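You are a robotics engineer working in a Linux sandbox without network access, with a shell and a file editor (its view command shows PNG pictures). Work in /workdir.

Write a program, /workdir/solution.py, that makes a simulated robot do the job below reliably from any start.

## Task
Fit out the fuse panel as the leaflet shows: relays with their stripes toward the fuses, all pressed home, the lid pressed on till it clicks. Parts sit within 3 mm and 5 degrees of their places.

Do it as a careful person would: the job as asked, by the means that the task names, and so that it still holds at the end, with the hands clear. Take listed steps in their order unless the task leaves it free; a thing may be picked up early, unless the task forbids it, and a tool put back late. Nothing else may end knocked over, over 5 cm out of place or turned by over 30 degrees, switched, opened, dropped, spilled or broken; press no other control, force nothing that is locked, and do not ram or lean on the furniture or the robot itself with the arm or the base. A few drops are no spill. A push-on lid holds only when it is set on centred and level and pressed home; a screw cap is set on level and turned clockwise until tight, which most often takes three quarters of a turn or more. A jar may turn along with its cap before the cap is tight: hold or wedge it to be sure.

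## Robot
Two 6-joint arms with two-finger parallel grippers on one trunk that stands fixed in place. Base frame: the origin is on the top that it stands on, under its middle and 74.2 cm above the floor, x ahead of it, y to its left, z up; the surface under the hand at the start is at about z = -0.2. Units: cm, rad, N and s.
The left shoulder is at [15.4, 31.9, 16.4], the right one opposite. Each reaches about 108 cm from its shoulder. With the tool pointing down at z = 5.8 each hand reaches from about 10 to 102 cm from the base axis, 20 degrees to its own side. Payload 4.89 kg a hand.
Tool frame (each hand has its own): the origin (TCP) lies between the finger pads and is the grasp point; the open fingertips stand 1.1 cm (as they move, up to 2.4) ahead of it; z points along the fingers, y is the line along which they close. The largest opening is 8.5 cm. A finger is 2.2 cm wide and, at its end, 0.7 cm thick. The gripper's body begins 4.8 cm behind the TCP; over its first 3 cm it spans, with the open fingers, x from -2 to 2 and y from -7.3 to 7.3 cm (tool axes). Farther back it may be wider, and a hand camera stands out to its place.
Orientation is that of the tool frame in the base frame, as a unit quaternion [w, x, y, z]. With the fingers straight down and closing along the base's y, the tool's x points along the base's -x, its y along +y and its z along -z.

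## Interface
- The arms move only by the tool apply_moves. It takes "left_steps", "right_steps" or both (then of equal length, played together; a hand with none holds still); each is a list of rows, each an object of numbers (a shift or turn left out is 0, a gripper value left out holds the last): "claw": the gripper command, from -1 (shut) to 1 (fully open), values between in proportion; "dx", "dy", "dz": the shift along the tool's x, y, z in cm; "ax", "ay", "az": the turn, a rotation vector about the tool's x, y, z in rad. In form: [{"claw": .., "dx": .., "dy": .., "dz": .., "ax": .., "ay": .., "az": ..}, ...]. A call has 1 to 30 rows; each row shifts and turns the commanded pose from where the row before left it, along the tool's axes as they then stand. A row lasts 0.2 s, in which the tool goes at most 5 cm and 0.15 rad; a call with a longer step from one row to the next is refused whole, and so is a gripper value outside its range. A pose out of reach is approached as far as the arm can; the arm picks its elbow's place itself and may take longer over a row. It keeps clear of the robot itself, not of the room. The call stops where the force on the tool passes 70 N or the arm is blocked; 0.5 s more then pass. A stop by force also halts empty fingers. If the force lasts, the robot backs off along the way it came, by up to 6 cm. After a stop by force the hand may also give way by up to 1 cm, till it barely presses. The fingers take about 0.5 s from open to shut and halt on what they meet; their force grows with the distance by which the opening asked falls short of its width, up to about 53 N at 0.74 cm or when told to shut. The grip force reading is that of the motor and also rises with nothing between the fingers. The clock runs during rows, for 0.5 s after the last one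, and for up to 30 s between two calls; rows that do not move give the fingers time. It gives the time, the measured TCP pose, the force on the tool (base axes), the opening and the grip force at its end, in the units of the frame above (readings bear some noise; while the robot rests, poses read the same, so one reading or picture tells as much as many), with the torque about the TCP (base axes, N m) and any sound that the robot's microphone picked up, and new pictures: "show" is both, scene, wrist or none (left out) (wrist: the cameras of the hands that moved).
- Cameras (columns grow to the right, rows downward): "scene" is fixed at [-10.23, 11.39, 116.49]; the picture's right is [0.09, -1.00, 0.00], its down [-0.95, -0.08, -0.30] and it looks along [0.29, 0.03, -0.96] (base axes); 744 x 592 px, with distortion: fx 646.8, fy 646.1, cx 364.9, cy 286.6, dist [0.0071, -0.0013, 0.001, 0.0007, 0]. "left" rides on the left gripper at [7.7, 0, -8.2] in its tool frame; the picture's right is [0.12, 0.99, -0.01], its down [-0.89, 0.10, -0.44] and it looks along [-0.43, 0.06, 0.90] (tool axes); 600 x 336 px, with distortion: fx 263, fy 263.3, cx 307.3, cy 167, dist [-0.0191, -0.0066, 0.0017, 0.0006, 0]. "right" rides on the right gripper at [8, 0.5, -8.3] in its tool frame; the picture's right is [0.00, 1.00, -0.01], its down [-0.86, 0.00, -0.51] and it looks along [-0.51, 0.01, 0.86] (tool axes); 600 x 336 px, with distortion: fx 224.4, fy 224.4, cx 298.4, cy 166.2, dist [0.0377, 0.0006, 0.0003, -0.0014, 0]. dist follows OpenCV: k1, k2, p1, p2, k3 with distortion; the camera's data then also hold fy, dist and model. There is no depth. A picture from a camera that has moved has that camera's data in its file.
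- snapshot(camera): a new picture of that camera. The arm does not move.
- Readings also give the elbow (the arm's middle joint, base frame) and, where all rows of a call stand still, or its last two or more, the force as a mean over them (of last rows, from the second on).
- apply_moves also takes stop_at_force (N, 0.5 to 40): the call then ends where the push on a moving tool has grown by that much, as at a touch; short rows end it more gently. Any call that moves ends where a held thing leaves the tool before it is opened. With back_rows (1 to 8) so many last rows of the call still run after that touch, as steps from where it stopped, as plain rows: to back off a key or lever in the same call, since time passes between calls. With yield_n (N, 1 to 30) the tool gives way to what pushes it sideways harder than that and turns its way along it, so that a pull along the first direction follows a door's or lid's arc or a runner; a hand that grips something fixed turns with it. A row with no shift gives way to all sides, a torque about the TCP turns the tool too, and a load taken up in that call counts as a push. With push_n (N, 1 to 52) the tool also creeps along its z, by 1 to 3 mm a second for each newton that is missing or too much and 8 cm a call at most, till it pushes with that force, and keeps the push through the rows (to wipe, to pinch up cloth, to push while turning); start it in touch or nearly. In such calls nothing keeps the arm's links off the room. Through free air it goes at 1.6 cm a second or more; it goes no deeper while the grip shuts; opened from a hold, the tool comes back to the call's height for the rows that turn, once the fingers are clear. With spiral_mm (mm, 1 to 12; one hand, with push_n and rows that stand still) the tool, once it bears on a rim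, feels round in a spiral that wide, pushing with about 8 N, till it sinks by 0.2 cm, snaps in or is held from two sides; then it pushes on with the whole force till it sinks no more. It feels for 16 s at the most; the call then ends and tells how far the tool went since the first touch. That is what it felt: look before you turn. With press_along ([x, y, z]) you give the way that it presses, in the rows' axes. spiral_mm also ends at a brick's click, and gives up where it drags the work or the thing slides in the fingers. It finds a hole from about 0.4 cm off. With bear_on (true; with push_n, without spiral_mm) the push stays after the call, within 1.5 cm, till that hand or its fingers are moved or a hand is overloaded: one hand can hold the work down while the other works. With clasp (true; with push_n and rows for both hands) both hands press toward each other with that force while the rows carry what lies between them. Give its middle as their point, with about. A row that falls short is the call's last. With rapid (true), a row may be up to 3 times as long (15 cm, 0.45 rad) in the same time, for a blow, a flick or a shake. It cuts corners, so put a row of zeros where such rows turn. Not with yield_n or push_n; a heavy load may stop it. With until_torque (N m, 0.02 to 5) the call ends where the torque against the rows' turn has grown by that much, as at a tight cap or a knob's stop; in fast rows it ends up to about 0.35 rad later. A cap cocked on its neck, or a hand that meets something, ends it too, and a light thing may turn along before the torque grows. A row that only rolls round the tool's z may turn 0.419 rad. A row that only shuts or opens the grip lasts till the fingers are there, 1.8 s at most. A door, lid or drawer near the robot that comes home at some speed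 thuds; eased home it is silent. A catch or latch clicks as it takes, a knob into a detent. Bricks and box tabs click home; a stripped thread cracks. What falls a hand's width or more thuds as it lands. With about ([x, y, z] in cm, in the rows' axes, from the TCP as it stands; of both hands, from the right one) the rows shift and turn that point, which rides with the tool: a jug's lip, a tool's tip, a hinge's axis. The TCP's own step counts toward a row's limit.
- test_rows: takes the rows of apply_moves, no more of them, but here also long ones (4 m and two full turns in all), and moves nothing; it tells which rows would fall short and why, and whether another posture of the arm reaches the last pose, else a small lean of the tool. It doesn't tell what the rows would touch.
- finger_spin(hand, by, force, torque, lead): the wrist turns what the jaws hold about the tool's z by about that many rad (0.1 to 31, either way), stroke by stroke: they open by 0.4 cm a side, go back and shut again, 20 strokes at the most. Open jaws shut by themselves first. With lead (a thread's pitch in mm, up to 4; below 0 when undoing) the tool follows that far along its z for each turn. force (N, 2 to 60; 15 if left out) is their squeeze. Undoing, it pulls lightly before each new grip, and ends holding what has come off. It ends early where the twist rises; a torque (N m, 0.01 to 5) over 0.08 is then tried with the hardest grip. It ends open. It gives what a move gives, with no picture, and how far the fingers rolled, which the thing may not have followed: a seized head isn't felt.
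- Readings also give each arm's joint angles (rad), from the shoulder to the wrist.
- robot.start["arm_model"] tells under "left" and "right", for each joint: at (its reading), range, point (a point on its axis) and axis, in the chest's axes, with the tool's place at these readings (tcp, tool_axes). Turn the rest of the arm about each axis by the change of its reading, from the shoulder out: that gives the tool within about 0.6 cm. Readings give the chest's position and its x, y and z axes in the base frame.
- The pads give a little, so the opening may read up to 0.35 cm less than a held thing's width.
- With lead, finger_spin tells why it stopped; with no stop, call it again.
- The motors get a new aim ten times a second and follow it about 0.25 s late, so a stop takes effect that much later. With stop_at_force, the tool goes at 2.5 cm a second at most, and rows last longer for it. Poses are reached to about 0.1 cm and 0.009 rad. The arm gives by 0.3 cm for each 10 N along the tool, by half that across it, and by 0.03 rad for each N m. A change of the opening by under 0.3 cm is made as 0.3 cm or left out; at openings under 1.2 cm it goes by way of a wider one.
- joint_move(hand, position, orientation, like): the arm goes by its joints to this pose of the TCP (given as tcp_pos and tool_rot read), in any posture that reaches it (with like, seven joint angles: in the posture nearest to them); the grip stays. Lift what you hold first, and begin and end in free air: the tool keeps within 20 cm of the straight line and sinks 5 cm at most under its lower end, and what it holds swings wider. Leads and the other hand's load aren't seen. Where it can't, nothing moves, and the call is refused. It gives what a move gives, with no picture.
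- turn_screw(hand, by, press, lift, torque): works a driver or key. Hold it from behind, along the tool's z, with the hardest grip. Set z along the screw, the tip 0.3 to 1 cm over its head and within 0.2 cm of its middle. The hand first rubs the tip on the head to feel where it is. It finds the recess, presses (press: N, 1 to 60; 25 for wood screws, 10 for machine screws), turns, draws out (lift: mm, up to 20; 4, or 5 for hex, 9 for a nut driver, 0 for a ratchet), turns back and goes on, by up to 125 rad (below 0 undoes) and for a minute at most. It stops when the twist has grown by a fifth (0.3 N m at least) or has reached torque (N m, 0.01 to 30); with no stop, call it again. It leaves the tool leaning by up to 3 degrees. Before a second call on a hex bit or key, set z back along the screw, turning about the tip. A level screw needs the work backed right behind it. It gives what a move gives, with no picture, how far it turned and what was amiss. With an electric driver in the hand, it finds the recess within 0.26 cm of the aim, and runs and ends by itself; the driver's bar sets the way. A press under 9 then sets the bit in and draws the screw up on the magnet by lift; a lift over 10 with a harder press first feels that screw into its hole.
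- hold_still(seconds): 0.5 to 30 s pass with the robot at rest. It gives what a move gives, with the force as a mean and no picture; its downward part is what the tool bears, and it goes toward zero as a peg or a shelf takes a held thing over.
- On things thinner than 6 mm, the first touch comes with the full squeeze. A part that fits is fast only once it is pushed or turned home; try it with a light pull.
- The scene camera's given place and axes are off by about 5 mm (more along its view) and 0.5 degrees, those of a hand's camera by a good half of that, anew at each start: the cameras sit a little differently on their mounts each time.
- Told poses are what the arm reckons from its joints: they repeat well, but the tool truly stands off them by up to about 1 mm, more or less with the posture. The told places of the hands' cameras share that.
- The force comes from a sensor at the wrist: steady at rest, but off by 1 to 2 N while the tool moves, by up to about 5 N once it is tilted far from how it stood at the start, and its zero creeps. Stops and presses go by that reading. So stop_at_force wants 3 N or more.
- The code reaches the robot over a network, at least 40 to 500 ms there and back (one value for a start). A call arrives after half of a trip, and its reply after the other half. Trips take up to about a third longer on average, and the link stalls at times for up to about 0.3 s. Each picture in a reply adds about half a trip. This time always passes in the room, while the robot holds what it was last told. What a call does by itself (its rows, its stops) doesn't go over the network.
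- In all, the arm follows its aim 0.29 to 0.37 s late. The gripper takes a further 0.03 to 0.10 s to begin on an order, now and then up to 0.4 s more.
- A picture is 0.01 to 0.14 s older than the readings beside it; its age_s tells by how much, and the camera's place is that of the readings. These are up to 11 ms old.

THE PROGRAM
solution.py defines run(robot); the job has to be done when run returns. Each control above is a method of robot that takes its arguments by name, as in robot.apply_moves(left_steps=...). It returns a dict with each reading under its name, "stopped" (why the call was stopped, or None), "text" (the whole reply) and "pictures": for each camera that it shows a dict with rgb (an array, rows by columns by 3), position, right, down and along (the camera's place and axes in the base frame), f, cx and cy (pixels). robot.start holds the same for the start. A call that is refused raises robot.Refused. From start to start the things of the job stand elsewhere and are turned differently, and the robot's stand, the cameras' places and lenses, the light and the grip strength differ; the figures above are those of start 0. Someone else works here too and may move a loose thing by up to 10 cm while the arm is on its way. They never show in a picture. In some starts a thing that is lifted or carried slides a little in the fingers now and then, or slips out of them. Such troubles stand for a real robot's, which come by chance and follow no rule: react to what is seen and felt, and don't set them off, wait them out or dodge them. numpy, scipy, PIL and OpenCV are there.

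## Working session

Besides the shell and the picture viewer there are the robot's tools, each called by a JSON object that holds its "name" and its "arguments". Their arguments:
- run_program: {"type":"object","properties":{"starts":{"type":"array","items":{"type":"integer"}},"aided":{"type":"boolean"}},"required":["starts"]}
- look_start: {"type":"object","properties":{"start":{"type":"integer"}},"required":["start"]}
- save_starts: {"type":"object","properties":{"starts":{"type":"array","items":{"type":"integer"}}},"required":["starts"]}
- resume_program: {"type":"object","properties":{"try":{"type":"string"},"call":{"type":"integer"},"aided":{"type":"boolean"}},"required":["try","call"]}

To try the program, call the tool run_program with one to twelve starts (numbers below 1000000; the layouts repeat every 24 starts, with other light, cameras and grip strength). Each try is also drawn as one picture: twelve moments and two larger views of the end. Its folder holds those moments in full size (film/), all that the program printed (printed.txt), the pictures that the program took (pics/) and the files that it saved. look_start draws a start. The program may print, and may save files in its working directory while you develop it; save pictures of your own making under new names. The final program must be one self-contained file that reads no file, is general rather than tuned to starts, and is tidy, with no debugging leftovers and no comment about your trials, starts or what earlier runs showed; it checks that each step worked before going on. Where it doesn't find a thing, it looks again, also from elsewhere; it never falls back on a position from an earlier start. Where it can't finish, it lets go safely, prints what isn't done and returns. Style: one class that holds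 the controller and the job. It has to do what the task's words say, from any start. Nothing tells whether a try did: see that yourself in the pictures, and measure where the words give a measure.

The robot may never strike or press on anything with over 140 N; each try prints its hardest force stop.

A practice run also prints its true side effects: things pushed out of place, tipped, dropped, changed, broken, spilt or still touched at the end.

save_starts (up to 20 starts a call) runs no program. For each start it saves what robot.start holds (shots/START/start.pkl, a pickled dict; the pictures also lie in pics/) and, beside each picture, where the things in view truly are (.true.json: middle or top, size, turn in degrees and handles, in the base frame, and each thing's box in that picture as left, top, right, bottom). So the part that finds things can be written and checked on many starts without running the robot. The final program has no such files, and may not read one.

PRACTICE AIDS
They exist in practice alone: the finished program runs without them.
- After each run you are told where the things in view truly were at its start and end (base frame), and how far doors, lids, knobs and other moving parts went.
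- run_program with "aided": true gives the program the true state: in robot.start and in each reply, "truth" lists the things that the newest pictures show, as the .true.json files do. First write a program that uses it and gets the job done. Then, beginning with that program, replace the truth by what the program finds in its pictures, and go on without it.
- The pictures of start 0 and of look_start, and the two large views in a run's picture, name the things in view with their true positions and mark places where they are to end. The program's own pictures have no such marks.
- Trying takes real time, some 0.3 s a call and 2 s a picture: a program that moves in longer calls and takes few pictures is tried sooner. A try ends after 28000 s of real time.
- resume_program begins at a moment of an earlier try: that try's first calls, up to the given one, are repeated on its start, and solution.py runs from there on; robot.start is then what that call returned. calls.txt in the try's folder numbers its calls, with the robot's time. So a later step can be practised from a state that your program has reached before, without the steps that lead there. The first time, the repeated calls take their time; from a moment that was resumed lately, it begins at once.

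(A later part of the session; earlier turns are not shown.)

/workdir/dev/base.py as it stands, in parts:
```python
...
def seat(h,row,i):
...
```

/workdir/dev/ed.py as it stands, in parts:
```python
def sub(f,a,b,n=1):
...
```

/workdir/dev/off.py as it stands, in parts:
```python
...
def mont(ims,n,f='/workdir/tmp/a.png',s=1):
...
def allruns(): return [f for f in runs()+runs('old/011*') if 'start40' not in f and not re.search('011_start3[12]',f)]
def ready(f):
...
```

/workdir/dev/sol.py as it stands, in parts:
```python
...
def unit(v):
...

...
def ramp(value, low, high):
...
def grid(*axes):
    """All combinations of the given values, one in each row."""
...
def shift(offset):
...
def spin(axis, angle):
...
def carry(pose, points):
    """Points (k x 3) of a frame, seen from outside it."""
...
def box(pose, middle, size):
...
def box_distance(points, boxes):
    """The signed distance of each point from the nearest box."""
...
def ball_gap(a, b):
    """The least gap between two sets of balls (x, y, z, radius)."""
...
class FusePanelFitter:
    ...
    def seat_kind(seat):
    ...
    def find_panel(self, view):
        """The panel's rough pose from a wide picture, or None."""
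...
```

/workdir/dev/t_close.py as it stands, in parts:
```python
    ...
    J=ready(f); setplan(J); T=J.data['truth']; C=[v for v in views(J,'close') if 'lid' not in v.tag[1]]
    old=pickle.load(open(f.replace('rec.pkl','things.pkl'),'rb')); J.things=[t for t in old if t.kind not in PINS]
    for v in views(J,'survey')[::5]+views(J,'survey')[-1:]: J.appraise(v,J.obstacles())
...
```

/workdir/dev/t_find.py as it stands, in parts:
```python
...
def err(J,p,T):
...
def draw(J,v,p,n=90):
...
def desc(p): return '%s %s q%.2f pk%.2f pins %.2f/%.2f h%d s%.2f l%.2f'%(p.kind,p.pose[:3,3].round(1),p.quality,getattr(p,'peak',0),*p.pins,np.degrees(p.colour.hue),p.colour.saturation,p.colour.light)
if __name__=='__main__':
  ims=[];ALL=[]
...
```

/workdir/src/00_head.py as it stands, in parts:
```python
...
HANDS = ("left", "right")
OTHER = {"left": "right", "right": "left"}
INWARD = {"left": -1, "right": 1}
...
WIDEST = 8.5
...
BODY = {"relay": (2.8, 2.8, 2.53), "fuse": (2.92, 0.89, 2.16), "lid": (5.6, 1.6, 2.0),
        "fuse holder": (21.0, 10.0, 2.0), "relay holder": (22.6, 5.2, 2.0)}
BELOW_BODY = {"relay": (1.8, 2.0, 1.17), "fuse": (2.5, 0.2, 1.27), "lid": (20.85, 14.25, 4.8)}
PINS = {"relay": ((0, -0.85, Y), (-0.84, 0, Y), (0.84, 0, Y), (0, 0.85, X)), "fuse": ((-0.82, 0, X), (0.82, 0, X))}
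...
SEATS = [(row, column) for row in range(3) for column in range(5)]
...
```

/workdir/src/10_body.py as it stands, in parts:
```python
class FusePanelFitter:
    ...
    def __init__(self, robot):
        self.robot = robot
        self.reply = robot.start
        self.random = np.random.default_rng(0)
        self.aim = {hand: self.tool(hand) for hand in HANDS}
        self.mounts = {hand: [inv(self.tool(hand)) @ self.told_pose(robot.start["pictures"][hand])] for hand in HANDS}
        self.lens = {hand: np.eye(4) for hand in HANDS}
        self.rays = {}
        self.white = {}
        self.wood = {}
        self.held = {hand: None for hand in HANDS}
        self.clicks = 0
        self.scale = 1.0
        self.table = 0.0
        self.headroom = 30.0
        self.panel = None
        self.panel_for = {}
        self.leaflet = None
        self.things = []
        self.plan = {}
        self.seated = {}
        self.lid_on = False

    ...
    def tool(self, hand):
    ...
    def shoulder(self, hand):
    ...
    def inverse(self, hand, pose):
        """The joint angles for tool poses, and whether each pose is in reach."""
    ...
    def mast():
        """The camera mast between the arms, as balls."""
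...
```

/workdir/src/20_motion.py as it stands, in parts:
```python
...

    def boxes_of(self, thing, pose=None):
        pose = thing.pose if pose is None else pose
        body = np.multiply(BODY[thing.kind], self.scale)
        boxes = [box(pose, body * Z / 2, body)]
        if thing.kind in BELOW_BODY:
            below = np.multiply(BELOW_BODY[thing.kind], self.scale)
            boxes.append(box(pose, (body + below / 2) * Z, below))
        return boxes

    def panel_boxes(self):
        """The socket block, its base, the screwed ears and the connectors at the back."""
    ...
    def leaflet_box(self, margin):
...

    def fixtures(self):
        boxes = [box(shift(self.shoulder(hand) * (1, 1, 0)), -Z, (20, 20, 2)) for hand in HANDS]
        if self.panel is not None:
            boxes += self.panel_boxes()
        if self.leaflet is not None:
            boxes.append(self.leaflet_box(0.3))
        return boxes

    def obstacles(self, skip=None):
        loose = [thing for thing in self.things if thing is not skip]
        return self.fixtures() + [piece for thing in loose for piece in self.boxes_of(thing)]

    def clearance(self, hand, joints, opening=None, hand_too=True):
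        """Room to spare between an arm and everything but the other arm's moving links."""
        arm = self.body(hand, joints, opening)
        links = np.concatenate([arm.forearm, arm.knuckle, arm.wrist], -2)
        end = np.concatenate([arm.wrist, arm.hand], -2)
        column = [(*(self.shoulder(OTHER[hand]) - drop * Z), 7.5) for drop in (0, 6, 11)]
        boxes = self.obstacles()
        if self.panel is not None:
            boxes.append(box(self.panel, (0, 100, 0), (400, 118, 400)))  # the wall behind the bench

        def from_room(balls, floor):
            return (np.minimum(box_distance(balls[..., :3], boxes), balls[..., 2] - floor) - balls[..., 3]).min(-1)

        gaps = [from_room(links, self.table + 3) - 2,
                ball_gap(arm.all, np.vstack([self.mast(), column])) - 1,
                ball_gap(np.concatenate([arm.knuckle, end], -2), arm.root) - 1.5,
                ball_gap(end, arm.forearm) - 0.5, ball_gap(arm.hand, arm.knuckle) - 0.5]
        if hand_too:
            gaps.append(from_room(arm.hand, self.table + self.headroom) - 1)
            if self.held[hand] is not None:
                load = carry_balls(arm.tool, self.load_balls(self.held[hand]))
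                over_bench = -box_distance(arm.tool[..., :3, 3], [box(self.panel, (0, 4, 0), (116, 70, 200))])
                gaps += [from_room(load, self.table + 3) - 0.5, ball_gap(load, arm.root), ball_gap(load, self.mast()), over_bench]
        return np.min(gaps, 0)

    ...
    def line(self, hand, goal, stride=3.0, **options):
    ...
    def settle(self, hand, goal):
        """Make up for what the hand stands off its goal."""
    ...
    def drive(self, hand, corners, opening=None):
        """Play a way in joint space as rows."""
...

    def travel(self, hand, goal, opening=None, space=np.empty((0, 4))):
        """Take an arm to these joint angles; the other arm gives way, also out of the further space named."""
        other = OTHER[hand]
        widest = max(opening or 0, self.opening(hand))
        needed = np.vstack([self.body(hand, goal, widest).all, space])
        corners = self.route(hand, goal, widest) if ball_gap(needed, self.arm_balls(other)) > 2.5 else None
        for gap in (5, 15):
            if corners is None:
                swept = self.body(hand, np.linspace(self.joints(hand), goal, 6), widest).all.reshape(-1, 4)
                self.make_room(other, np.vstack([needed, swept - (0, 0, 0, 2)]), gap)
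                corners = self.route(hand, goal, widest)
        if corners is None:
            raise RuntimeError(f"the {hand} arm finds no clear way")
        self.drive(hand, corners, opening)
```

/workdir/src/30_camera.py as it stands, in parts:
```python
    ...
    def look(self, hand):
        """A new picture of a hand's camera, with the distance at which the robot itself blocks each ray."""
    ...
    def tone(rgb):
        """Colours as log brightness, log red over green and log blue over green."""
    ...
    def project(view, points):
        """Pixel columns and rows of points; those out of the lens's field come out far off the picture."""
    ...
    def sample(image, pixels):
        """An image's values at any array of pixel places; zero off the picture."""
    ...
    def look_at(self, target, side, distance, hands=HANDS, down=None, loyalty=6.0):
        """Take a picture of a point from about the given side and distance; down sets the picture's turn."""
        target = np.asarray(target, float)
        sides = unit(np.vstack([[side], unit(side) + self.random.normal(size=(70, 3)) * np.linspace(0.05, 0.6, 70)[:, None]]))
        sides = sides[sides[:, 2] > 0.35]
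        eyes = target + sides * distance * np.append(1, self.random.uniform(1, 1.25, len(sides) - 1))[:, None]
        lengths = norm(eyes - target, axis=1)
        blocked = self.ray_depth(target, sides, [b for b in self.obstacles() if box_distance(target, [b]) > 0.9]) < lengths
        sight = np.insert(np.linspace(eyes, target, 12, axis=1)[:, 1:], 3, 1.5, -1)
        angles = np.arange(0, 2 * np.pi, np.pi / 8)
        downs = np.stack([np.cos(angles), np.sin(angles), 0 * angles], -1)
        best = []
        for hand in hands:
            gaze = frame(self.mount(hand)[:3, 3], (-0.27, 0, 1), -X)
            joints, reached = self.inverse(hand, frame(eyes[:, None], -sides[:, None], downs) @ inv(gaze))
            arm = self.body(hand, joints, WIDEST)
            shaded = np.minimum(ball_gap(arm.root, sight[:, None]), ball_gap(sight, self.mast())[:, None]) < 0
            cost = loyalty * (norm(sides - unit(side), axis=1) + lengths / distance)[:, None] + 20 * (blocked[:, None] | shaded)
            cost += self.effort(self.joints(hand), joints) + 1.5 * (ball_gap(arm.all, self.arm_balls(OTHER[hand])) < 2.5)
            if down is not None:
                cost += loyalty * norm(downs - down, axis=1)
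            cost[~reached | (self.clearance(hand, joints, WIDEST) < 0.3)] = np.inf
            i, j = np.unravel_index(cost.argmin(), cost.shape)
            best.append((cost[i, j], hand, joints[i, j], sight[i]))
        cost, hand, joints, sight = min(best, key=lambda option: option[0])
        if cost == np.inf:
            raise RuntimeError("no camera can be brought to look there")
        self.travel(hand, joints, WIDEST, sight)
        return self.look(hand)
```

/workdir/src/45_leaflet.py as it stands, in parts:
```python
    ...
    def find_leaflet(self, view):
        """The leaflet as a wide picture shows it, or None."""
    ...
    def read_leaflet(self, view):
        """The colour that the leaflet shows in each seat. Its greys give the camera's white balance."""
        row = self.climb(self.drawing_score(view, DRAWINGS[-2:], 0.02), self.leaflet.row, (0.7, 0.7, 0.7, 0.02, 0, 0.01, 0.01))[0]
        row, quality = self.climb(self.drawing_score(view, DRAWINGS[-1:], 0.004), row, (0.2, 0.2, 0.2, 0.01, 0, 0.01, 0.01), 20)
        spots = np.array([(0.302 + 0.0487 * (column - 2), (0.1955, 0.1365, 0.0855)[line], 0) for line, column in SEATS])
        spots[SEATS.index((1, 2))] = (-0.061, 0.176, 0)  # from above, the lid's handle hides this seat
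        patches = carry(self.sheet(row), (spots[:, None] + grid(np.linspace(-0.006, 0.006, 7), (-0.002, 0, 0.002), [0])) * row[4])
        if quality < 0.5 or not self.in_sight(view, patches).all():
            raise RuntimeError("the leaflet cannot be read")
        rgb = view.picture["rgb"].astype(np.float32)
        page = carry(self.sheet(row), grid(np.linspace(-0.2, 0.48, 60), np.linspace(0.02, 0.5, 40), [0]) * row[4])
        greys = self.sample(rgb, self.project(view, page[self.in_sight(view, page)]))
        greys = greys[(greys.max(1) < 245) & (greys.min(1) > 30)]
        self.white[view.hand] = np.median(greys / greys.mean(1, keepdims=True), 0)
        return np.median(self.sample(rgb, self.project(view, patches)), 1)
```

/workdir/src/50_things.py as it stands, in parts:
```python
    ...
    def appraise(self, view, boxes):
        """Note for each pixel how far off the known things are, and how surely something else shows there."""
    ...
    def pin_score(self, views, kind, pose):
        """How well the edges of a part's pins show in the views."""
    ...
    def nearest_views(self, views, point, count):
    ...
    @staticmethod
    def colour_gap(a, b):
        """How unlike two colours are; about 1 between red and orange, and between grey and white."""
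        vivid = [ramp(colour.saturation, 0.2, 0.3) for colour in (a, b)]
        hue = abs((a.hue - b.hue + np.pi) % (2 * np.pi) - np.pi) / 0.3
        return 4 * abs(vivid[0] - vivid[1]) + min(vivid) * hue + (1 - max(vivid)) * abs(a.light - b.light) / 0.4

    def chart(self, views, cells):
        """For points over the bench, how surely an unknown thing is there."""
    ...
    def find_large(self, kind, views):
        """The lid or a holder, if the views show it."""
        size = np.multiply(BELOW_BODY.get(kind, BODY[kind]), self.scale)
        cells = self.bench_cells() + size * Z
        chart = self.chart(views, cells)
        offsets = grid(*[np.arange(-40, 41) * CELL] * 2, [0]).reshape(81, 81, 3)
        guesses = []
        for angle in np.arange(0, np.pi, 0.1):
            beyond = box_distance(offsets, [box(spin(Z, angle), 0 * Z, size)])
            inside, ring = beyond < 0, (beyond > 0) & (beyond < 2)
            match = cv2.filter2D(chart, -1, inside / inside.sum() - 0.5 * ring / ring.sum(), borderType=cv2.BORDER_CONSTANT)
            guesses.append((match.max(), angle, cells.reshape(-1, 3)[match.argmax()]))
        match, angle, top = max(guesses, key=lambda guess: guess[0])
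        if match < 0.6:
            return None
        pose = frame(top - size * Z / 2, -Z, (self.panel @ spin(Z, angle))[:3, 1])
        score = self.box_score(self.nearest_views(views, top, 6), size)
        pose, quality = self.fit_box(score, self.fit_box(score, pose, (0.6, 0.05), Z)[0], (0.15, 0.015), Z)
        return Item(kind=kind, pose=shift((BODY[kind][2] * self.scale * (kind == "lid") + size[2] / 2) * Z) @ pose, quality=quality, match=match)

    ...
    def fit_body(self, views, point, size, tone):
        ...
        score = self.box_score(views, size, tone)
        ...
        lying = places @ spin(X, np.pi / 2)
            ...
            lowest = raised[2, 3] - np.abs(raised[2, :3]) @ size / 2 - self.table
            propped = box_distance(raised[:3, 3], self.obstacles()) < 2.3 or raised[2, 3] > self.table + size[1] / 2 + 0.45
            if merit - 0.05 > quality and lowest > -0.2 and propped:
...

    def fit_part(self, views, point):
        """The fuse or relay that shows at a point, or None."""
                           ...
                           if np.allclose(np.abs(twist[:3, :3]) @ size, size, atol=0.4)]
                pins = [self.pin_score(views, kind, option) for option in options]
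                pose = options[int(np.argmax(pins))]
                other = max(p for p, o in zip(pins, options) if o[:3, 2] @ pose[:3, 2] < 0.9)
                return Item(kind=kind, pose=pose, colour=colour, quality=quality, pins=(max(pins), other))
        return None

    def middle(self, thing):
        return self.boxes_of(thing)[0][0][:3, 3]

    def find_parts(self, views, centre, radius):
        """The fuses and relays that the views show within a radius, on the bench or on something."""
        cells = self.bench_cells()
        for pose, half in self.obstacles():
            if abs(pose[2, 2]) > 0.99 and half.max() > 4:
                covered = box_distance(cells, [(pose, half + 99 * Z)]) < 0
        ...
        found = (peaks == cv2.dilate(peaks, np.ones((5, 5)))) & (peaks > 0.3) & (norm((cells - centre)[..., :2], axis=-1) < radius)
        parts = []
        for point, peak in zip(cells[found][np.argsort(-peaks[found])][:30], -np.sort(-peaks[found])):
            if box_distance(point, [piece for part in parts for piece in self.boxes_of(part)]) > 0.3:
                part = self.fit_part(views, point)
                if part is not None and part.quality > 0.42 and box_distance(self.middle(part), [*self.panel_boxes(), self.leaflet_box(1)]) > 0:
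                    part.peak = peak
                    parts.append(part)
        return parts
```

View /workdir/tmp/a.png

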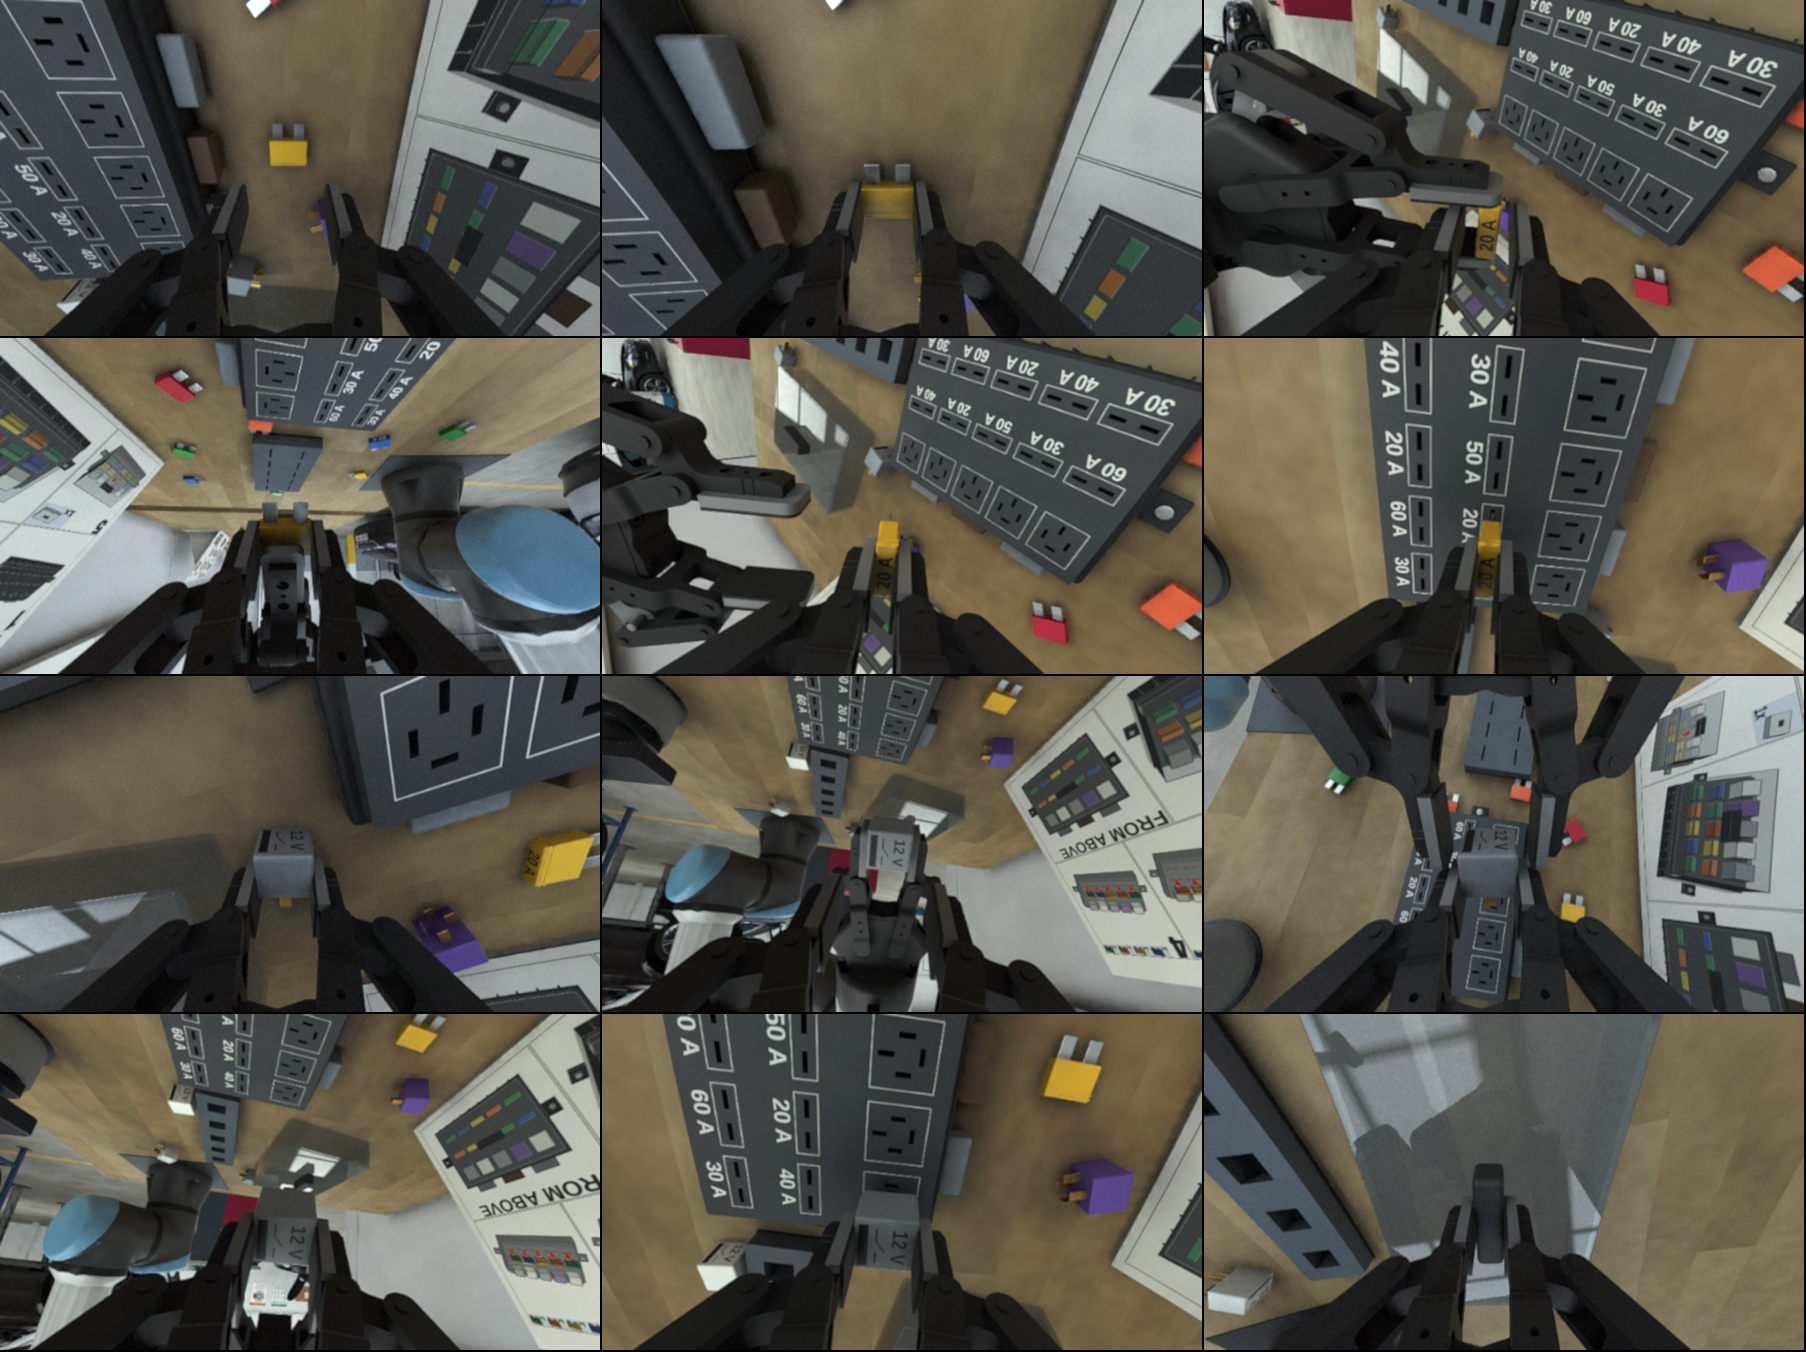

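```bash
cd /workdir; python3 - <<'E'
import sys; sys.path.insert(0,'dev')
from ed import sub
sub('src/10_body.py','''        self.things = []
''','''        self.large = {}
        self.parts = []
        self.lost_at = None
''')
sub('src/10_body.py','''        self.clicks = 0
        self.scale = 1.0
''','''        self.way_out = {}
        self.clicks = 0
        self.scale = 0.96
''')
sub('src/20_motion.py','''    def fixtures(self):
        boxes = [box(shift(self.shoulder(hand) * (1, 1, 0)), -Z, (20, 20, 2)) for hand in HANDS]
''','''    def fixtures(self, skip=None):
        """Boxes round everything but the loose parts."""
        plates = [box(shift(self.shoulder(hand) * (1, 1, 0)), -Z, (20, 20, 2)) for hand in HANDS]
        boxes = [plate for plate in plates if skip is None or box_distance(self.middle(skip) - 0.3 * Z, [plate]) > 0]
        for thing in (*self.large.values(), *self.seated.values()):
            boxes += self.boxes_of(thing) * (thing is not skip)
''')
sub('src/20_motion.py','''        loose = [thing for thing in self.things if thing is not skip]
        return self.fixtures() + [piece for thing in loose for piece in self.boxes_of(thing)]
''','''        return self.fixtures(skip) + [piece for part in self.parts if part is not skip for piece in self.boxes_of(part)]
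''')
sub('src/20_motion.py','''    def boxes_of(self, thing, pose=None):
        pose = thing.pose if pose is None else pose
        body = np.multiply(BODY[thing.kind], self.scale)
        boxes = [box(pose, body * Z / 2, body)]
        if thing.kind in BELOW_BODY:
            below = np.multiply(BELOW_BODY[thing.kind], self.scale)
            boxes.append(box(pose, (body + below / 2) * Z, below))
        return boxes
''','''    def size(self, thing):
        return np.multiply(BODY[thing.kind], self.scale)

    def middle(self, thing):
        return carry(thing.pose, [self.size(thing) * Z / 2])[0]

    def boxes_of(self, thing):
        body = self.size(thing)
        boxes = [box(thing.pose, body * Z / 2, body)]
        if thing.kind in BELOW_BODY:
            below = np.multiply(BELOW_BODY[thing.kind], self.scale)
            boxes.append(box(thing.pose, (body + below / 2) * Z, below))
        return boxes
''')
sub('src/50_things.py','''    def middle(self, thing):
        return self.boxes_of(thing)[0][0][:3, 3]

''','')
sub('src/50_things.py',', quality=quality, match=match)',', quality=quality)')
sub('src/50_things.py','''                pins = [self.pin_score(views, kind, option) for option in options]
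                pose = options[int(np.argmax(pins))]
                other = max(p for p, o in zip(pins, options) if o[:3, 2] @ pose[:3, 2] < 0.9)
                return Item(kind=kind, pose=pose, colour=colour, quality=quality, pins=(max(pins), other))
''','''                pose = max(options, key=lambda option: self.pin_score(views, kind, option))
                return Item(kind=kind, pose=pose, colour=colour, quality=quality, failures=0)
''')
sub('src/50_things.py','''        for pose, half in self.obstacles():
            if abs(pose[2, 2])''','''        for pose, half in self.fixtures():
            if abs(pose[2, 2])''')
sub('src/50_things.py','box_distance(raised[:3, 3], self.obstacles())','box_distance(raised[:3, 3], self.fixtures())')
sub('src/50_things.py','''        parts = []
        for point, peak in zip(cells[found][np.argsort(-peaks[found])][:30], -np.sort(-peaks[found])):
            if box_distance(point, [piece for part in parts for piece in self.boxes_of(part)]) > 0.3:
                part = self.fit_part(views, point)
                if part is not None and part.quality > 0.42 and box_distance(self.middle(part), [*self.panel_boxes(), self.leaflet_box(1)]) > 0:
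                    part.peak = peak
                    parts.append(part)
        return parts
''','''        parts, taken = [], [self.boxes_of(part)[0] for part in self.seated.values()]
        for point in cells[found][np.argsort(-peaks[found])][:30]:
            part = self.fit_part(views, point) if box_distance(point, taken) > 0.3 else None
            if part and part.quality > 0.42 and box_distance(self.middle(part), [*taken, *self.panel_boxes(), self.leaflet_box(1)]) > 0:
                parts.append(part)
                taken += self.boxes_of(part)
        return parts
''')
sub('src/50_things.py','''    def colour_gap(a, b):
        """How unlike two colours are; about 1 between red and orange, and between grey and white."""
        vivid = [ramp(colour.saturation, 0.2, 0.3) for colour in (a, b)]
        hue = abs((a.hue - b.hue + np.pi) % (2 * np.pi) - np.pi) / 0.3
        return 4 * abs(vivid[0] - vivid[1]) + min(vivid) * hue + (1 - max(vivid)) * abs(a.light - b.light) / 0.4
''','''    def colour_gap(a, b, tint=0.0, glare=0.0):
        """How unlike two colours are; about 1 between red and orange, and between grey and white."""
        vivid = [ramp(colour.saturation, 0.2, 0.3) for colour in (a, b)]
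        hue = np.abs((a.hue - b.hue - tint + np.pi) % (2 * np.pi) - np.pi) / 0.3
        return 4 * abs(vivid[0] - vivid[1]) + min(vivid) * hue + (1 - max(vivid)) * np.abs(a.light - b.light - glare) / 0.4
''')
sub('src/45_leaflet.py','''        return np.median(self.sample(rgb, self.project(view, patches)), 1)
''','''        colours = np.median(self.sample(rgb, self.project(view, patches)), 1)
        (hues, saturations), lights = self.hue(view.hand, colours), self.tone(colours)[:, 0]
        lights += 0.35 - np.average(lights, weights=np.exp(-20 * saturations))
        self.plan = {seat: Item(hue=hues[i], saturation=saturations[i], light=lights[i]) for i, seat in enumerate(SEATS)}
''')
sub('src/45_leaflet.py','"""The colour that the leaflet shows in each seat.','"""Note the colour that the leaflet shows in each seat.')
sub('src/30_camera.py','''            shaded = np.minimum(ball_gap(arm.root, sight[:, None]), ball_gap(sight, self.mast())[:, None]) < 0
''','''            links = np.concatenate([arm.root, arm.forearm], -2)
            shaded = np.minimum(ball_gap(links, sight[:, None]), ball_gap(sight, self.posts(hand))[:, None]) < 0
''')
sub('src/30_camera.py','''            i, j = np.unravel_index(cost.argmin(), cost.shape)
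            best.append((cost[i, j], hand, joints[i, j], sight[i]))
        cost, hand, joints, sight = min(best, key=lambda option: option[0])
        if cost == np.inf:
            raise RuntimeError("no camera can be brought to look there")
        self.travel(hand, joints, WIDEST, sight)
        return self.look(hand)
''','''            options += [(cost[i, j], hand, joints[i, j], sight[i]) for i, j in enumerate(cost.argmin(1)) if cost[i, j] < np.inf]
        for _, hand, joints, sight in sorted(options, key=lambda option: option[0])[:12:3]:
            if self.try_travel(hand, joints, WIDEST, sight):
                return self.look(hand)
        raise RuntimeError("no camera can be brought to look there")
''')
sub('src/30_camera.py','        best = []\n','        options = []\n')
sub('src/20_motion.py','''        column = [(*(self.shoulder(OTHER[hand]) - drop * Z), 7.5) for drop in (0, 6, 11)]
''','')
sub('src/20_motion.py','np.vstack([self.mast(), column])','self.posts(hand)')
open('src/10_body.py','a').write('''
    def posts(self, hand):
        """The parts of the robot that cannot give way to an arm."""
        return np.vstack([self.mast(), [(*(self.shoulder(OTHER[hand]) - drop * Z), 7.5) for drop in (0, 6, 11)]])
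''')
sub('src/20_motion.py','''    def travel(self, hand, goal, opening=None, space=np.empty((0, 4))):''','''    def try_travel(self, hand, goal, opening=None, space=np.empty((0, 4))):''')
sub('src/20_motion.py','''        if corners is None:
            raise RuntimeError(f"the {hand} arm finds no clear way")
        self.drive(hand, corners, opening)
''','''        if corners is not None:
            self.drive(hand, corners, opening)
        return corners is not None

    def travel(self, hand, pose, opening=None):
        if not self.try_travel(hand, self.inverse(hand, pose)[0], opening):
            raise RuntimeError(f"the {hand} arm finds no clear way")
        self.settle(hand, pose)

    def creep(self, hand, goal):
        """Go straight in among things until something is touched; tells how much of the way is left."""
        self.way_out.setdefault(hand, self.aim[hand])
        touched = self.line(hand, goal, 0.5, pressing=True, stop_at_force=6)
        left = norm((goal - self.tool(hand))[:3, 3])
        return left if touched or left > 0.4 else 0.0

    def back_out(self, hand):
        if hand in self.way_out:
            self.line(hand, self.way_out.pop(hand), 1.5)
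''')
E
cat > src/55_survey.py <<'E'

    # ------------------------------------------------------------------ keeping track of the bench

    def stray(self, spread):
        """A small level offset, so that a second look or try differs from the first."""
        return self.random.uniform(-spread, spread, 3) * (1, 1, 0)

    def find_landmarks(self):
        """Find the panel and the leaflet from high up."""
        view = self.look_at(26 * X + self.stray(3), Z, 48, down=X, loyalty=30)
        self.panel = self.find_panel(view)
        if self.panel is None:
            raise RuntimeError("the panel is not in sight")
        view = self.look_at((55, 0, 10) + self.stray(3), (-0.8, 0, 1), 48, [view.hand], X, loyalty=30)
        self.leaflet = self.find_leaflet(view)
        if self.leaflet is None:
            raise RuntimeError("the leaflet is not in sight")
        self.headroom = 7.5
        return view

    def study_leaflet(self, hand):
        _, up, facing, _ = self.leaflet.pose[:3].T
        target = carry(self.leaflet.pose, [np.multiply((0.2, 0.14, 0), self.leaflet.size[0]) + self.stray(0.7)])[0]
        self.read_leaflet(self.look_at(target, facing, 21, [hand], unit(up * (1, 1, 0)), loyalty=20))

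    def survey(self):
        """Look over the whole bench and note everything on it."""
        right, back, _, middle = self.panel[:3].T
        views = []
        for hand in HANDS:
            side = INWARD[hand]
            stations = [(middle + side * u * right + v * back - 4 * Z, Z - 0.35 * np.sign(v) * back, back)
                        for u, v in ((10, 2), (13, 15), (40, 17), (42, -6), (13, -16))]
            for target, toward, down in stations + [((10, 26 * side, 0), (0.3, -0.3 * side, 1), X)]:
                views.append(self.look_at(target + self.stray(2), toward + self.stray(0.1), 31, [hand], down, loyalty=10))
        self.large = {}
        for kind in ("lid", "fuse holder", "relay holder"):
            self.note_large(kind, views)
        self.note_parts(views, middle, 99)

    def look_round(self, point, direction, distance, count):
        """Pictures of a point from several sides."""
        sides = carry(spin(Z, np.arctan2(direction[1], direction[0]) + 2 * np.pi * np.arange(count) / count), [(0.45, 0, 1)])
        views = [self.look_at(point, sides[0, 0], distance)]
        return views + [self.look_at(point, side, distance, [views[0].hand]) for side in sides[1:, 0]]

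    def note_large(self, kind, views):
        for view in views:
            self.appraise(view, self.fixtures(self.large.get(kind)))
        thing = self.find_large(kind, views)
        if thing:
            self.large[kind] = thing
        return thing

    def note_parts(self, views, centre, radius):
        """Bring the list of loose parts up to date; tells those that the views show."""
        for view in views:
            self.appraise(view, self.fixtures())
        found, kept = self.find_parts(views, centre, radius), []
        for old in self.parts:
            place = self.middle(old)
            same = [new for new in found if norm(self.middle(new) - place) < 1.8]
            for new in same:
                new.failures = old.failures
            watched = norm(place - centre) < radius - 1 and self.nearest_views(views, place, 1)
            gone = watched and (norm(place - centre) < 1 or self.chart(views, place) < 0.4)
            kept += [old] * (not same and not gone)
        self.parts = kept + found
        return found

    def part_for(self, seat, near):
        """The loose part for a seat, or None. The real colours lie a little off the printed ones, all the same way."""
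        tint, glare = grid(np.linspace(-0.35, 0.35, 15), np.linspace(-0.3, 0.4, 8)).T
        seats = [seat] + [other for other in SEATS if other not in self.seated and other != seat]

        def misfit(part, place):
            return np.minimum(self.colour_gap(part.colour, self.plan[place], tint, glare), 3) ** 2 + 9 * (part.kind != self.seat_kind(place))

        costs = np.full((len(tint), len(seats), len(self.parts) + len(seats)), 6.0)
        for (i, place), (j, part) in product(enumerate(seats), enumerate(self.parts)):
            doubt = 2 * ramp(-part.quality, -0.58, -0.42) * (1 + part.failures)
            costs[:, i, j] = misfit(part, place) + doubt + (i == 0) * (0.1 * (norm(self.middle(part) - near) > 4) + 0.06 * min(part.failures, 3))
        pairings = [linear_sum_assignment(cost) for cost in costs]
        totals = [cost[pairs].sum() for cost, pairs in zip(costs, pairings)] + tint ** 2 + glare ** 2
        totals += sum(misfit(part, place) for place, part in self.seated.items())
        choice = pairings[totals.argmin()][1][0]
        return self.parts[choice] if choice < len(self.parts) else None

    def locate(self, seat):
        """The part for a seat, just seen from close by."""
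        place, surveyed = self.panel[:3, 3], False
        for _ in range(8):
            part = self.part_for(seat, place)
            if part:
                place = self.middle(part)
                seen = self.note_parts(self.look_round(place, part.pose[:3, 2] + self.stray(0.2 + part.failures), 19, 2), place, 8)
                part = self.part_for(seat, place)
                if any(part is new for new in seen) and norm(self.middle(part) - place) < 4:
                    return part
                self.lost_at = place
            elif self.lost_at is not None:
                place, self.lost_at = np.append(self.lost_at[:2], self.table), None
                self.note_parts(self.look_round(place, self.stray(1), 30, 3), place, 22)
            elif not surveyed:
                self.survey()
                surveyed = True
        raise RuntimeError("the part is not to be found")
E
dev/build.sh
cat > dev/t_col.py <<'E'
import sys; sys.path.insert(0,'dev')
from off import *
def setplan(J):
    c=J.pal['left']; h,s=J.hue('left',c); l=J.tone(c)[:,0]; l+=.35-np.average(l,weights=np.exp(-20*s))
    J.plan={k:Item(hue=h[i],saturation=s[i],light=l[i]) for i,k in enumerate(SEATS)}
def load(f):
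    J=ready(f); setplan(J); T=pickle.load(open(f.replace('rec.pkl','things.pkl'),'rb'))
    J.large={t.kind:t for t in T if t.kind not in PINS}; J.parts=[t for t in T if t.kind in PINS]
    for p in J.parts: p.failures=0
    return J
def cs(c): return '%d/%.2f'%(np.degrees(c.hue),c.saturation) if c.saturation>.25 else 'L%.2f/%.2f'%(c.light,c.saturation)
if __name__=='__main__':
  for f in allruns():
    J=load(f); n=len(J.parts); C=views(J,'close'); ch=[]
    for a,b in zip(C[::2],C[1::2]):
        c=np.array(a.tag[2]); old=min(J.parts,key=lambda p:norm(J.middle(p)-c)); J.note_parts([a,b],J.middle(old),8)
        new=min(J.parts,key=lambda p:norm(J.middle(p)-c)); new.old=old.colour
    out=[];m=len(J.parts)
    for s in SEATS:
        p=J.part_for(s,J.panel[:3,3])
        if p is None: out.append('NONE'); continue
        out.append((cs(p.old)+'>' if hasattr(p,'old') else '')+cs(p.colour)); J.seated[s]=p; J.parts=[q for q in J.parts if q is not p]
    print(J.name[-2:],n,m,'W' if J.plan[0,0].light>.35 else 'G',' '.join(out[:5]),'| R',out[7],'O',out[9],out[11],'Y',out[8],out[12],'NONE' in out or '')
E
python3 dev/t_col.py
```

```text
24 15 15 W L0.43/0.06 -99/0.56 L0.06/0.12>L0.06/0.15 L0.52/0.07>L0.49/0.06 L0.24/0.13>L0.24/0.14 | R 3/0.78 O 18/0.75>16/0.68 19/0.75>19/0.71 Y 52/0.54>49/0.82 51/0.84 
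25 15 15 W L0.72/0.05 -107/0.51>-105/0.51 L0.40/0.11>L0.34/0.09 L0.81/0.05>L0.79/0.04 L0.39/0.10 | R -11/0.57>-12/0.61 O 10/0.66 8/0.60 Y 44/0.65 42/0.67>44/0.59 
26 16 16 W L0.86/0.07 -98/0.56>-101/0.57 L0.42/0.17 L0.88/0.05>L0.91/0.06 L0.44/0.15>L0.49/0.16 | R 7/0.81 O 22/0.79>22/0.81 21/0.80>23/0.87 Y 51/0.85>52/0.89 51/0.87 
27 15 15 W L0.55/0.06>L0.55/0.07 -105/0.51>-102/0.49 L0.12/0.13 L0.50/0.08>L0.49/0.07 L0.19/0.13 | R 8/0.88 O 24/0.92 24/0.97 Y 51/0.76 49/0.81 
28 16 16 W L0.54/0.05>L0.52/0.06 -103/0.50>-103/0.48 L0.16/0.14 L0.52/0.06>L0.54/0.06 L0.17/0.14 | R 5/0.80>3/0.65 O 22/0.71 19/0.61 Y 50/0.69 50/0.73 
32 15 15 W L0.73/0.07>L0.73/0.07 -100/0.46>-100/0.47 L0.24/0.13>L0.27/0.12 L0.60/0.07 L0.34/0.13 | R 9/0.83 O 25/0.86 25/0.89 Y 53/0.80 52/0.75 
34 15 15 W L0.69/0.06>L0.70/0.07 -95/0.49>-97/0.49 L0.14/0.12 L0.59/0.06 L0.20/0.11>L0.20/0.13 | R -4/0.58>-2/0.65 O 15/0.77 17/0.81 Y 50/0.54 46/0.76>46/0.68 
36 15 15 W L0.70/0.05 -99/0.53>-100/0.55 L0.33/0.11 L0.76/0.05>L0.85/0.04 L0.41/0.11>L0.37/0.13 | R 0/0.72 O 20/0.67 16/0.65>17/0.71 Y 48/0.78 48/0.61 
37 15 15 W L0.50/0.06 -99/0.59>-101/0.54 L0.28/0.11>L0.22/0.12 L0.51/0.05 L0.30/0.12>L0.32/0.12 | R 8/0.76 O 23/0.79 24/0.93>22/0.71 Y 56/0.83 58/0.44>56/0.80 
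38 15 15 G L0.49/0.16 -102/0.49 L0.76/0.08 L0.46/0.17 L0.74/0.07>L0.80/0.08 | R 0/0.61>-1/0.59 O 18/0.71 17/0.54 Y 48/0.51 47/0.49>47/0.62 
39 15 15 W L0.56/0.03 -100/0.54>-100/0.58 L0.08/0.13 L0.55/0.05>L0.56/0.05 L0.19/0.12>L0.26/0.14 | R -7/0.72>0/0.75 O 13/0.68 12/0.63 Y 43/0.77>46/0.90 43/0.74>46/0.87 
31 17 16 W L0.31/0.14 -102/0.47 L0.01/0.10 L0.44/0.12>L0.45/0.14 L0.16/0.09 | R 0/0.71 O 19/0.73 46/0.72>13/0.63 Y NONE NONE True
41 17 17 W L0.40/0.14>L0.39/0.14 -105/0.54 L-0.04/0.12 L0.19/0.13>L0.32/0.14 L-0.03/0.11 | R 11/0.88 O 28/0.92 24/0.73>24/0.84 Y 53/0.69 54/0.83 
42 15 15 W L0.38/0.05 -101/0.54>-96/0.52 L-0.01/0.13 L0.53/0.05>L0.48/0.05 L0.07/0.14>L0.08/0.12 | R 6/0.80 O 27/0.84 22/0.75 Y 52/0.69 51/0.82>52/0.69 
43 18 18 G L0.47/0.11>L0.42/0.13 -104/0.51 L0.79/0.05>L0.81/0.06 L0.51/0.11 L0.82/0.04>L0.88/0.06 | R 8/0.82 O 25/0.83 23/0.82 Y 53/0.64>53/0.76 52/0.81 
44 16 16 G L0.20/0.12 -109/0.45>-110/0.45 L0.49/0.02>L0.45/0.02 L0.21/0.12 L0.56/0.02>L0.56/0.02 | R -6/0.51 O 16/0.68 15/0.83>10/0.63 Y 55/0.49 45/0.79>45/0.72 
45 15 15 W L0.61/0.11>L0.54/0.11 -101/0.57>-100/0.52 L0.11/0.14 L0.55/0.10 L0.18/0.14>L0.15/0.12 | R -6/0.72 O 14/0.66 14/0.68 Y 47/0.61>47/0.67 46/0.70 
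46 15 15 W L0.70/0.06>L0.67/0.05 -106/0.51>-104/0.48 L0.29/0.14 L0.71/0.06 L0.31/0.13>L0.26/0.16 | R -8/0.71 O 10/0.65 6/0.45 Y 43/0.64>43/0.66 44/0.68 
47 15 15 W L0.32/0.04>L0.36/0.04 -103/0.60>-100/0.55 L0.08/0.14>L0.09/0.12 L0.37/0.04 L0.08/0.13 | R 0/0.67 O 18/0.81>16/0.72 18/0.77>17/0.68 Y 50/0.66 48/0.76 
29 15 15 G L0.36/0.17 -102/0.57>-102/0.60 NONE L0.22/0.20 NONE | R 9/0.81>9/0.76 O 25/0.79 25/0.77 Y 54/0.62 53/0.80 True
30 16 15 G L0.31/0.11 -101/0.54>-101/0.50 L0.31/0.13>L0.68/0.04 L-0.17/0.12 L0.52/0.05 | R 0/0.68>-2/0.65 O 25/0.81 27/0.79 Y 54/0.91 64/0.77 
33 15 15 G L0.09/0.12>L0.04/0.11 -105/0.50>-105/0.43 L0.43/0.03 L0.01/0.13>L-0.01/0.13 L0.47/0.03 | R 4/0.81 O 21/0.88>19/0.76 20/0.69 Y 51/0.87 50/0.86 
35 15 15 W L0.48/0.08>L0.50/0.07 -105/0.55 L0.11/0.13>L0.10/0.15 L0.47/0.07>L0.48/0.07 L0.03/0.14 | R 9/0.74>11/0.73 O 27/0.89>27/0.87 26/0.88 Y 55/0.83 54/0.76 
```

```bash
cd /workdir; cat > tmp/t.py <<'E'
import sys; sys.path.insert(0,'dev')
from t_col import *
from t_find import draw
ims=[]
for f in allruns():
    if not re.search('start(31|29)',f): continue
    J=load(f); C=views(J,'close'); print([cs(c) for c in J.plan.values()]); print([(p.kind[0],cs(p.colour),round(p.quality,2)) for p in J.parts])
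    for a,b in zip(C[::2],C[1::2]):
        c=np.array(a.tag[2]); old=min(J.parts,key=lambda p:norm(J.middle(p)-c)); s=J.note_parts([a,b],J.middle(old),8)
        print(c,J.middle(old),cs(old.colour),[(J.middle(p),cs(p.colour),round(p.quality,2)) for p in s])
        if not any(norm(J.middle(p)-c)<2 for p in s): ims+=[draw(J,a,old,150),draw(J,b,old,150)]
if ims: mont(ims,4)
E
python3 tmp/t.py
```

```text
['L0.53/0.04', '-96/0.41', 'L0.22/0.02', 'L0.56/0.05', 'L0.26/0.02', '-141/0.52', '129/0.41', '2/0.50', '46/0.58', '19/0.60', '131/0.44', '19/0.62', '46/0.59', '-142/0.51', '128/0.41']
[('f', '0/0.71', 0.85), ('f', '138/0.40', 0.84), ('f', '-137/0.69', 0.82), ('f', '-136/0.70', 0.82), ('f', '134/0.54', 0.83), ('r', 'L0.44/0.12', 0.74), ('f', '13/0.48', 0.75), ('f', '19/0.73', 0.81), ('r', '-102/0.47', 0.79), ('f', '132/0.55', 0.83), ('r', 'L0.72/0.05', 0.87), ('r', 'L0.31/0.14', 0.76), ('r', 'L0.79/0.06', 0.84), ('f', '46/0.72', 0.77), ('f', '48/0.60', 0.77), ('r', 'L0.16/0.09', 0.69), ('r', 'L0.01/0.10', 0.68)]
[17.8 33.4  0.4] [17.47 34.    0.38] 13/0.48 [(array([17.44, 33.98,  0.38]), '14/0.63', 0.79)]
[13.3 28.   0.4] [12.61 28.36  0.38] 46/0.72 [(array([17.43, 33.96,  0.38]), '13/0.63', 0.78)]
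[12.9 12.4  0.4] [12.49 11.95  0.38] 138/0.40 [(array([12.52, 11.92,  0.38]), '135/0.47', 0.85)]
[ 32.3 -12.7   1.3] [ 31.84 -12.35   1.28] L0.79/0.06 [(array([ 31.84, -12.36,   1.28]), 'L0.88/0.06', 0.82)]
[37.   1.8  1.3] [36.39  1.76  1.28] L0.44/0.12 [(array([36.42,  1.8 ,  1.28]), 'L0.45/0.14', 0.73)]
[  4.1 -26.7   1.3] [  4.38 -27.02   1.28] L0.72/0.05 [(array([  4.39, -27.05,   1.28]), 'L0.75/0.05', 0.75)]
['L0.22/0.04', '-97/0.40', 'L0.50/0.04', 'L0.15/0.05', 'L0.49/0.04', '-135/0.55', '140/0.43', '7/0.49', '48/0.64', '22/0.68', '138/0.46', '22/0.68', '48/0.64', '-136/0.55', '144/0.45']
[('f', '-131/0.72', 0.85), ('f', '147/0.47', 0.83), ('f', '-130/0.72', 0.84), ('f', '152/0.43', 0.8), ('f', '53/0.80', 0.87), ('f', '145/0.66', 0.82), ('f', '54/0.62', 0.79), ('r', 'L0.65/0.07', 0.74), ('r', '-102/0.57', 0.72), ('f', '9/0.80', 0.8), ('f', '27/0.89', 0.83), ('f', '24/0.76', 0.79), ('r', 'L0.31/0.19', 0.68), ('r', 'L0.22/0.20', 0.57), ('r', 'L0.74/0.06', 0.56)]
[21.3 13.  -0.4] [21.22 13.67 -0.35] 24/0.76 [(array([28.15, 16.55, -0.35]), '9/0.81', 0.84), (array([21.39, 13.63, -0.35]), '24/0.78', 0.8)]
[28.1 17.1 -0.4] [28.15 16.55 -0.35] 9/0.81 [(array([28.16, 16.54, -0.35]), '9/0.76', 0.83), (array([21.43, 13.6 , -0.35]), '25/0.79', 0.82)]
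[51.3 16.4 -0.4] [50.59 16.26 -0.35] 145/0.66 [(array([43.97, 12.15, -0.35]), '-131/0.65', 0.83), (array([50.8 , 16.24, -0.35]), '148/0.53', 0.84), (array([44.68, 21.27, -0.35]), '25/0.77', 0.83)]
[18.8 -6.5  0.5] [18.46 -6.77  0.59] L0.74/0.06 [(array([ 17.46, -12.6 ,   0.59]), 'L0.36/0.17', 0.7), (array([18.41, -6.74,  0.59]), 'L0.77/0.05', 0.73)]
[ 27.8 -44.6   0.5] [ 28.01 -44.05   0.59] -102/0.57 [(array([ 27.77, -44.01,   0.59]), '-102/0.60', 0.89)]
[ 38.6 -31.9   0.5] [ 38.49 -31.44   0.59] L0.65/0.07 [(array([ 38.37, -31.45,   0.59]), 'L0.67/0.08', 0.8)]
[ 51.6 -31.2   2.5] [ 38.37 -31.45   0.59] L0.67/0.08 [(array([ 35.3 , -31.46,   0.59]), 'L-0.98/0.13', 0.44)]
```

View /workdir/tmp/a.png

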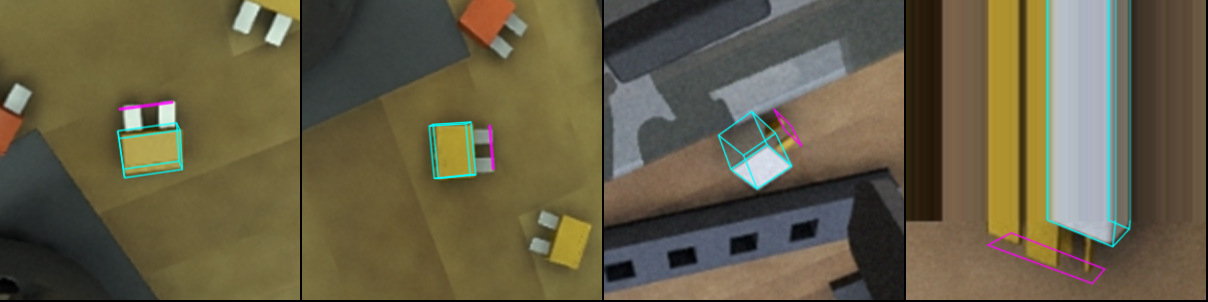

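```bash
cd /workdir; cat > tmp/t.py <<'E'
import sys; sys.path.insert(0,'dev')
from t_col import *
from t_find import draw,err
ims=[]
for f in allruns():
    J=load(f); V=None
    for p in J.parts:
        t,e,a=err(J,p,J.data['truth'])
        if e>2:
            if V is None:
                V=views(J,'survey')+views(J,'cal')
                for v in V: J.appraise(v,J.fixtures())
            print(len(ims)//2,J.name,p.kind,J.middle(p),carry(inv(J.panel),[J.middle(p)])[0],cs(p.colour),round(p.quality,2),round(p.peak,2),np.round(p.pins,2))
            vs=J.nearest_views(V,J.middle(p)+.5*Z,2) or V; ims+=[draw(J,v,p,90) for v in (vs*2)[:2]]
    if 'start29' in f: print([(t['centre'],t['tilt']) for t in J.data['truth'] if t['name']=='cube relay'])
if ims: mont(ims,8)
E
python3 tmp/t.py
```

```text
0 012_start26 relay [25.58 12.14  1.29] [-7.29 -1.6  -1.79] L0.10/0.11 0.64 0.3 [0.48 0.33]
1 012_start28 relay [59.21 -8.65  0.91] [ 8.12 29.66 -2.33] L0.44/0.00 0.66 0.36 [0.34 0.33]
2 013_start31 relay [17.93 -6.26  1.84] [ 7.18 -5.03 -1.88] L0.16/0.09 0.69 0.34 [0.57 0.4 ]
3 013_start31 relay [22.74  7.4   2.15] [-6.9  -1.65 -1.57] L0.01/0.10 0.68 0.31 [0.44 0.34]
4 013_start41 relay [25.55  0.12  1.64] [ 2.21 -4.85 -1.76] L-0.03/0.11 0.62 0.32 [0.55 0.55]
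5 013_start41 relay [28.31  9.7   1.5 ] [-7.26 -1.76 -1.9 ] L-0.04/0.12 0.66 0.31 [0.34 0.33]
6 013_start43 relay [ 7.36 50.11  0.85] [-46.62 -11.62  -2.43] L-0.10/0.14 0.43 0.42 [0.33 0.33]
7 013_start43 relay [59.09 -6.6   1.15] [18.1  29.66 -2.13] L0.07/0.03 0.57 0.39 [0.43 0.38]
8 013_start43 relay [56.86  4.9   1.3 ] [ 6.4  29.43 -1.98] L0.87/0.01 0.57 0.31 [0.33 0.33]
9 013_start44 relay [ 51.83 -15.66   1.41] [27.04 25.74 -2.05] L0.37/0.01 0.56 0.33 [0.5  0.33]
[([16.8, -12.9, 0.5], 90), ([27.8, -44.6, 0.5], 90), ([18.8, -6.5, 0.5], 90), ([38.6, -31.9, 0.5], 90), ([12.7, -0.7, 0.5], 90)]
10 011_start30 relay [25.72  0.72  1.04] [-0.5  -4.61 -2.03] L-0.17/0.12 0.53 0.32 [0.54 0.44]
```

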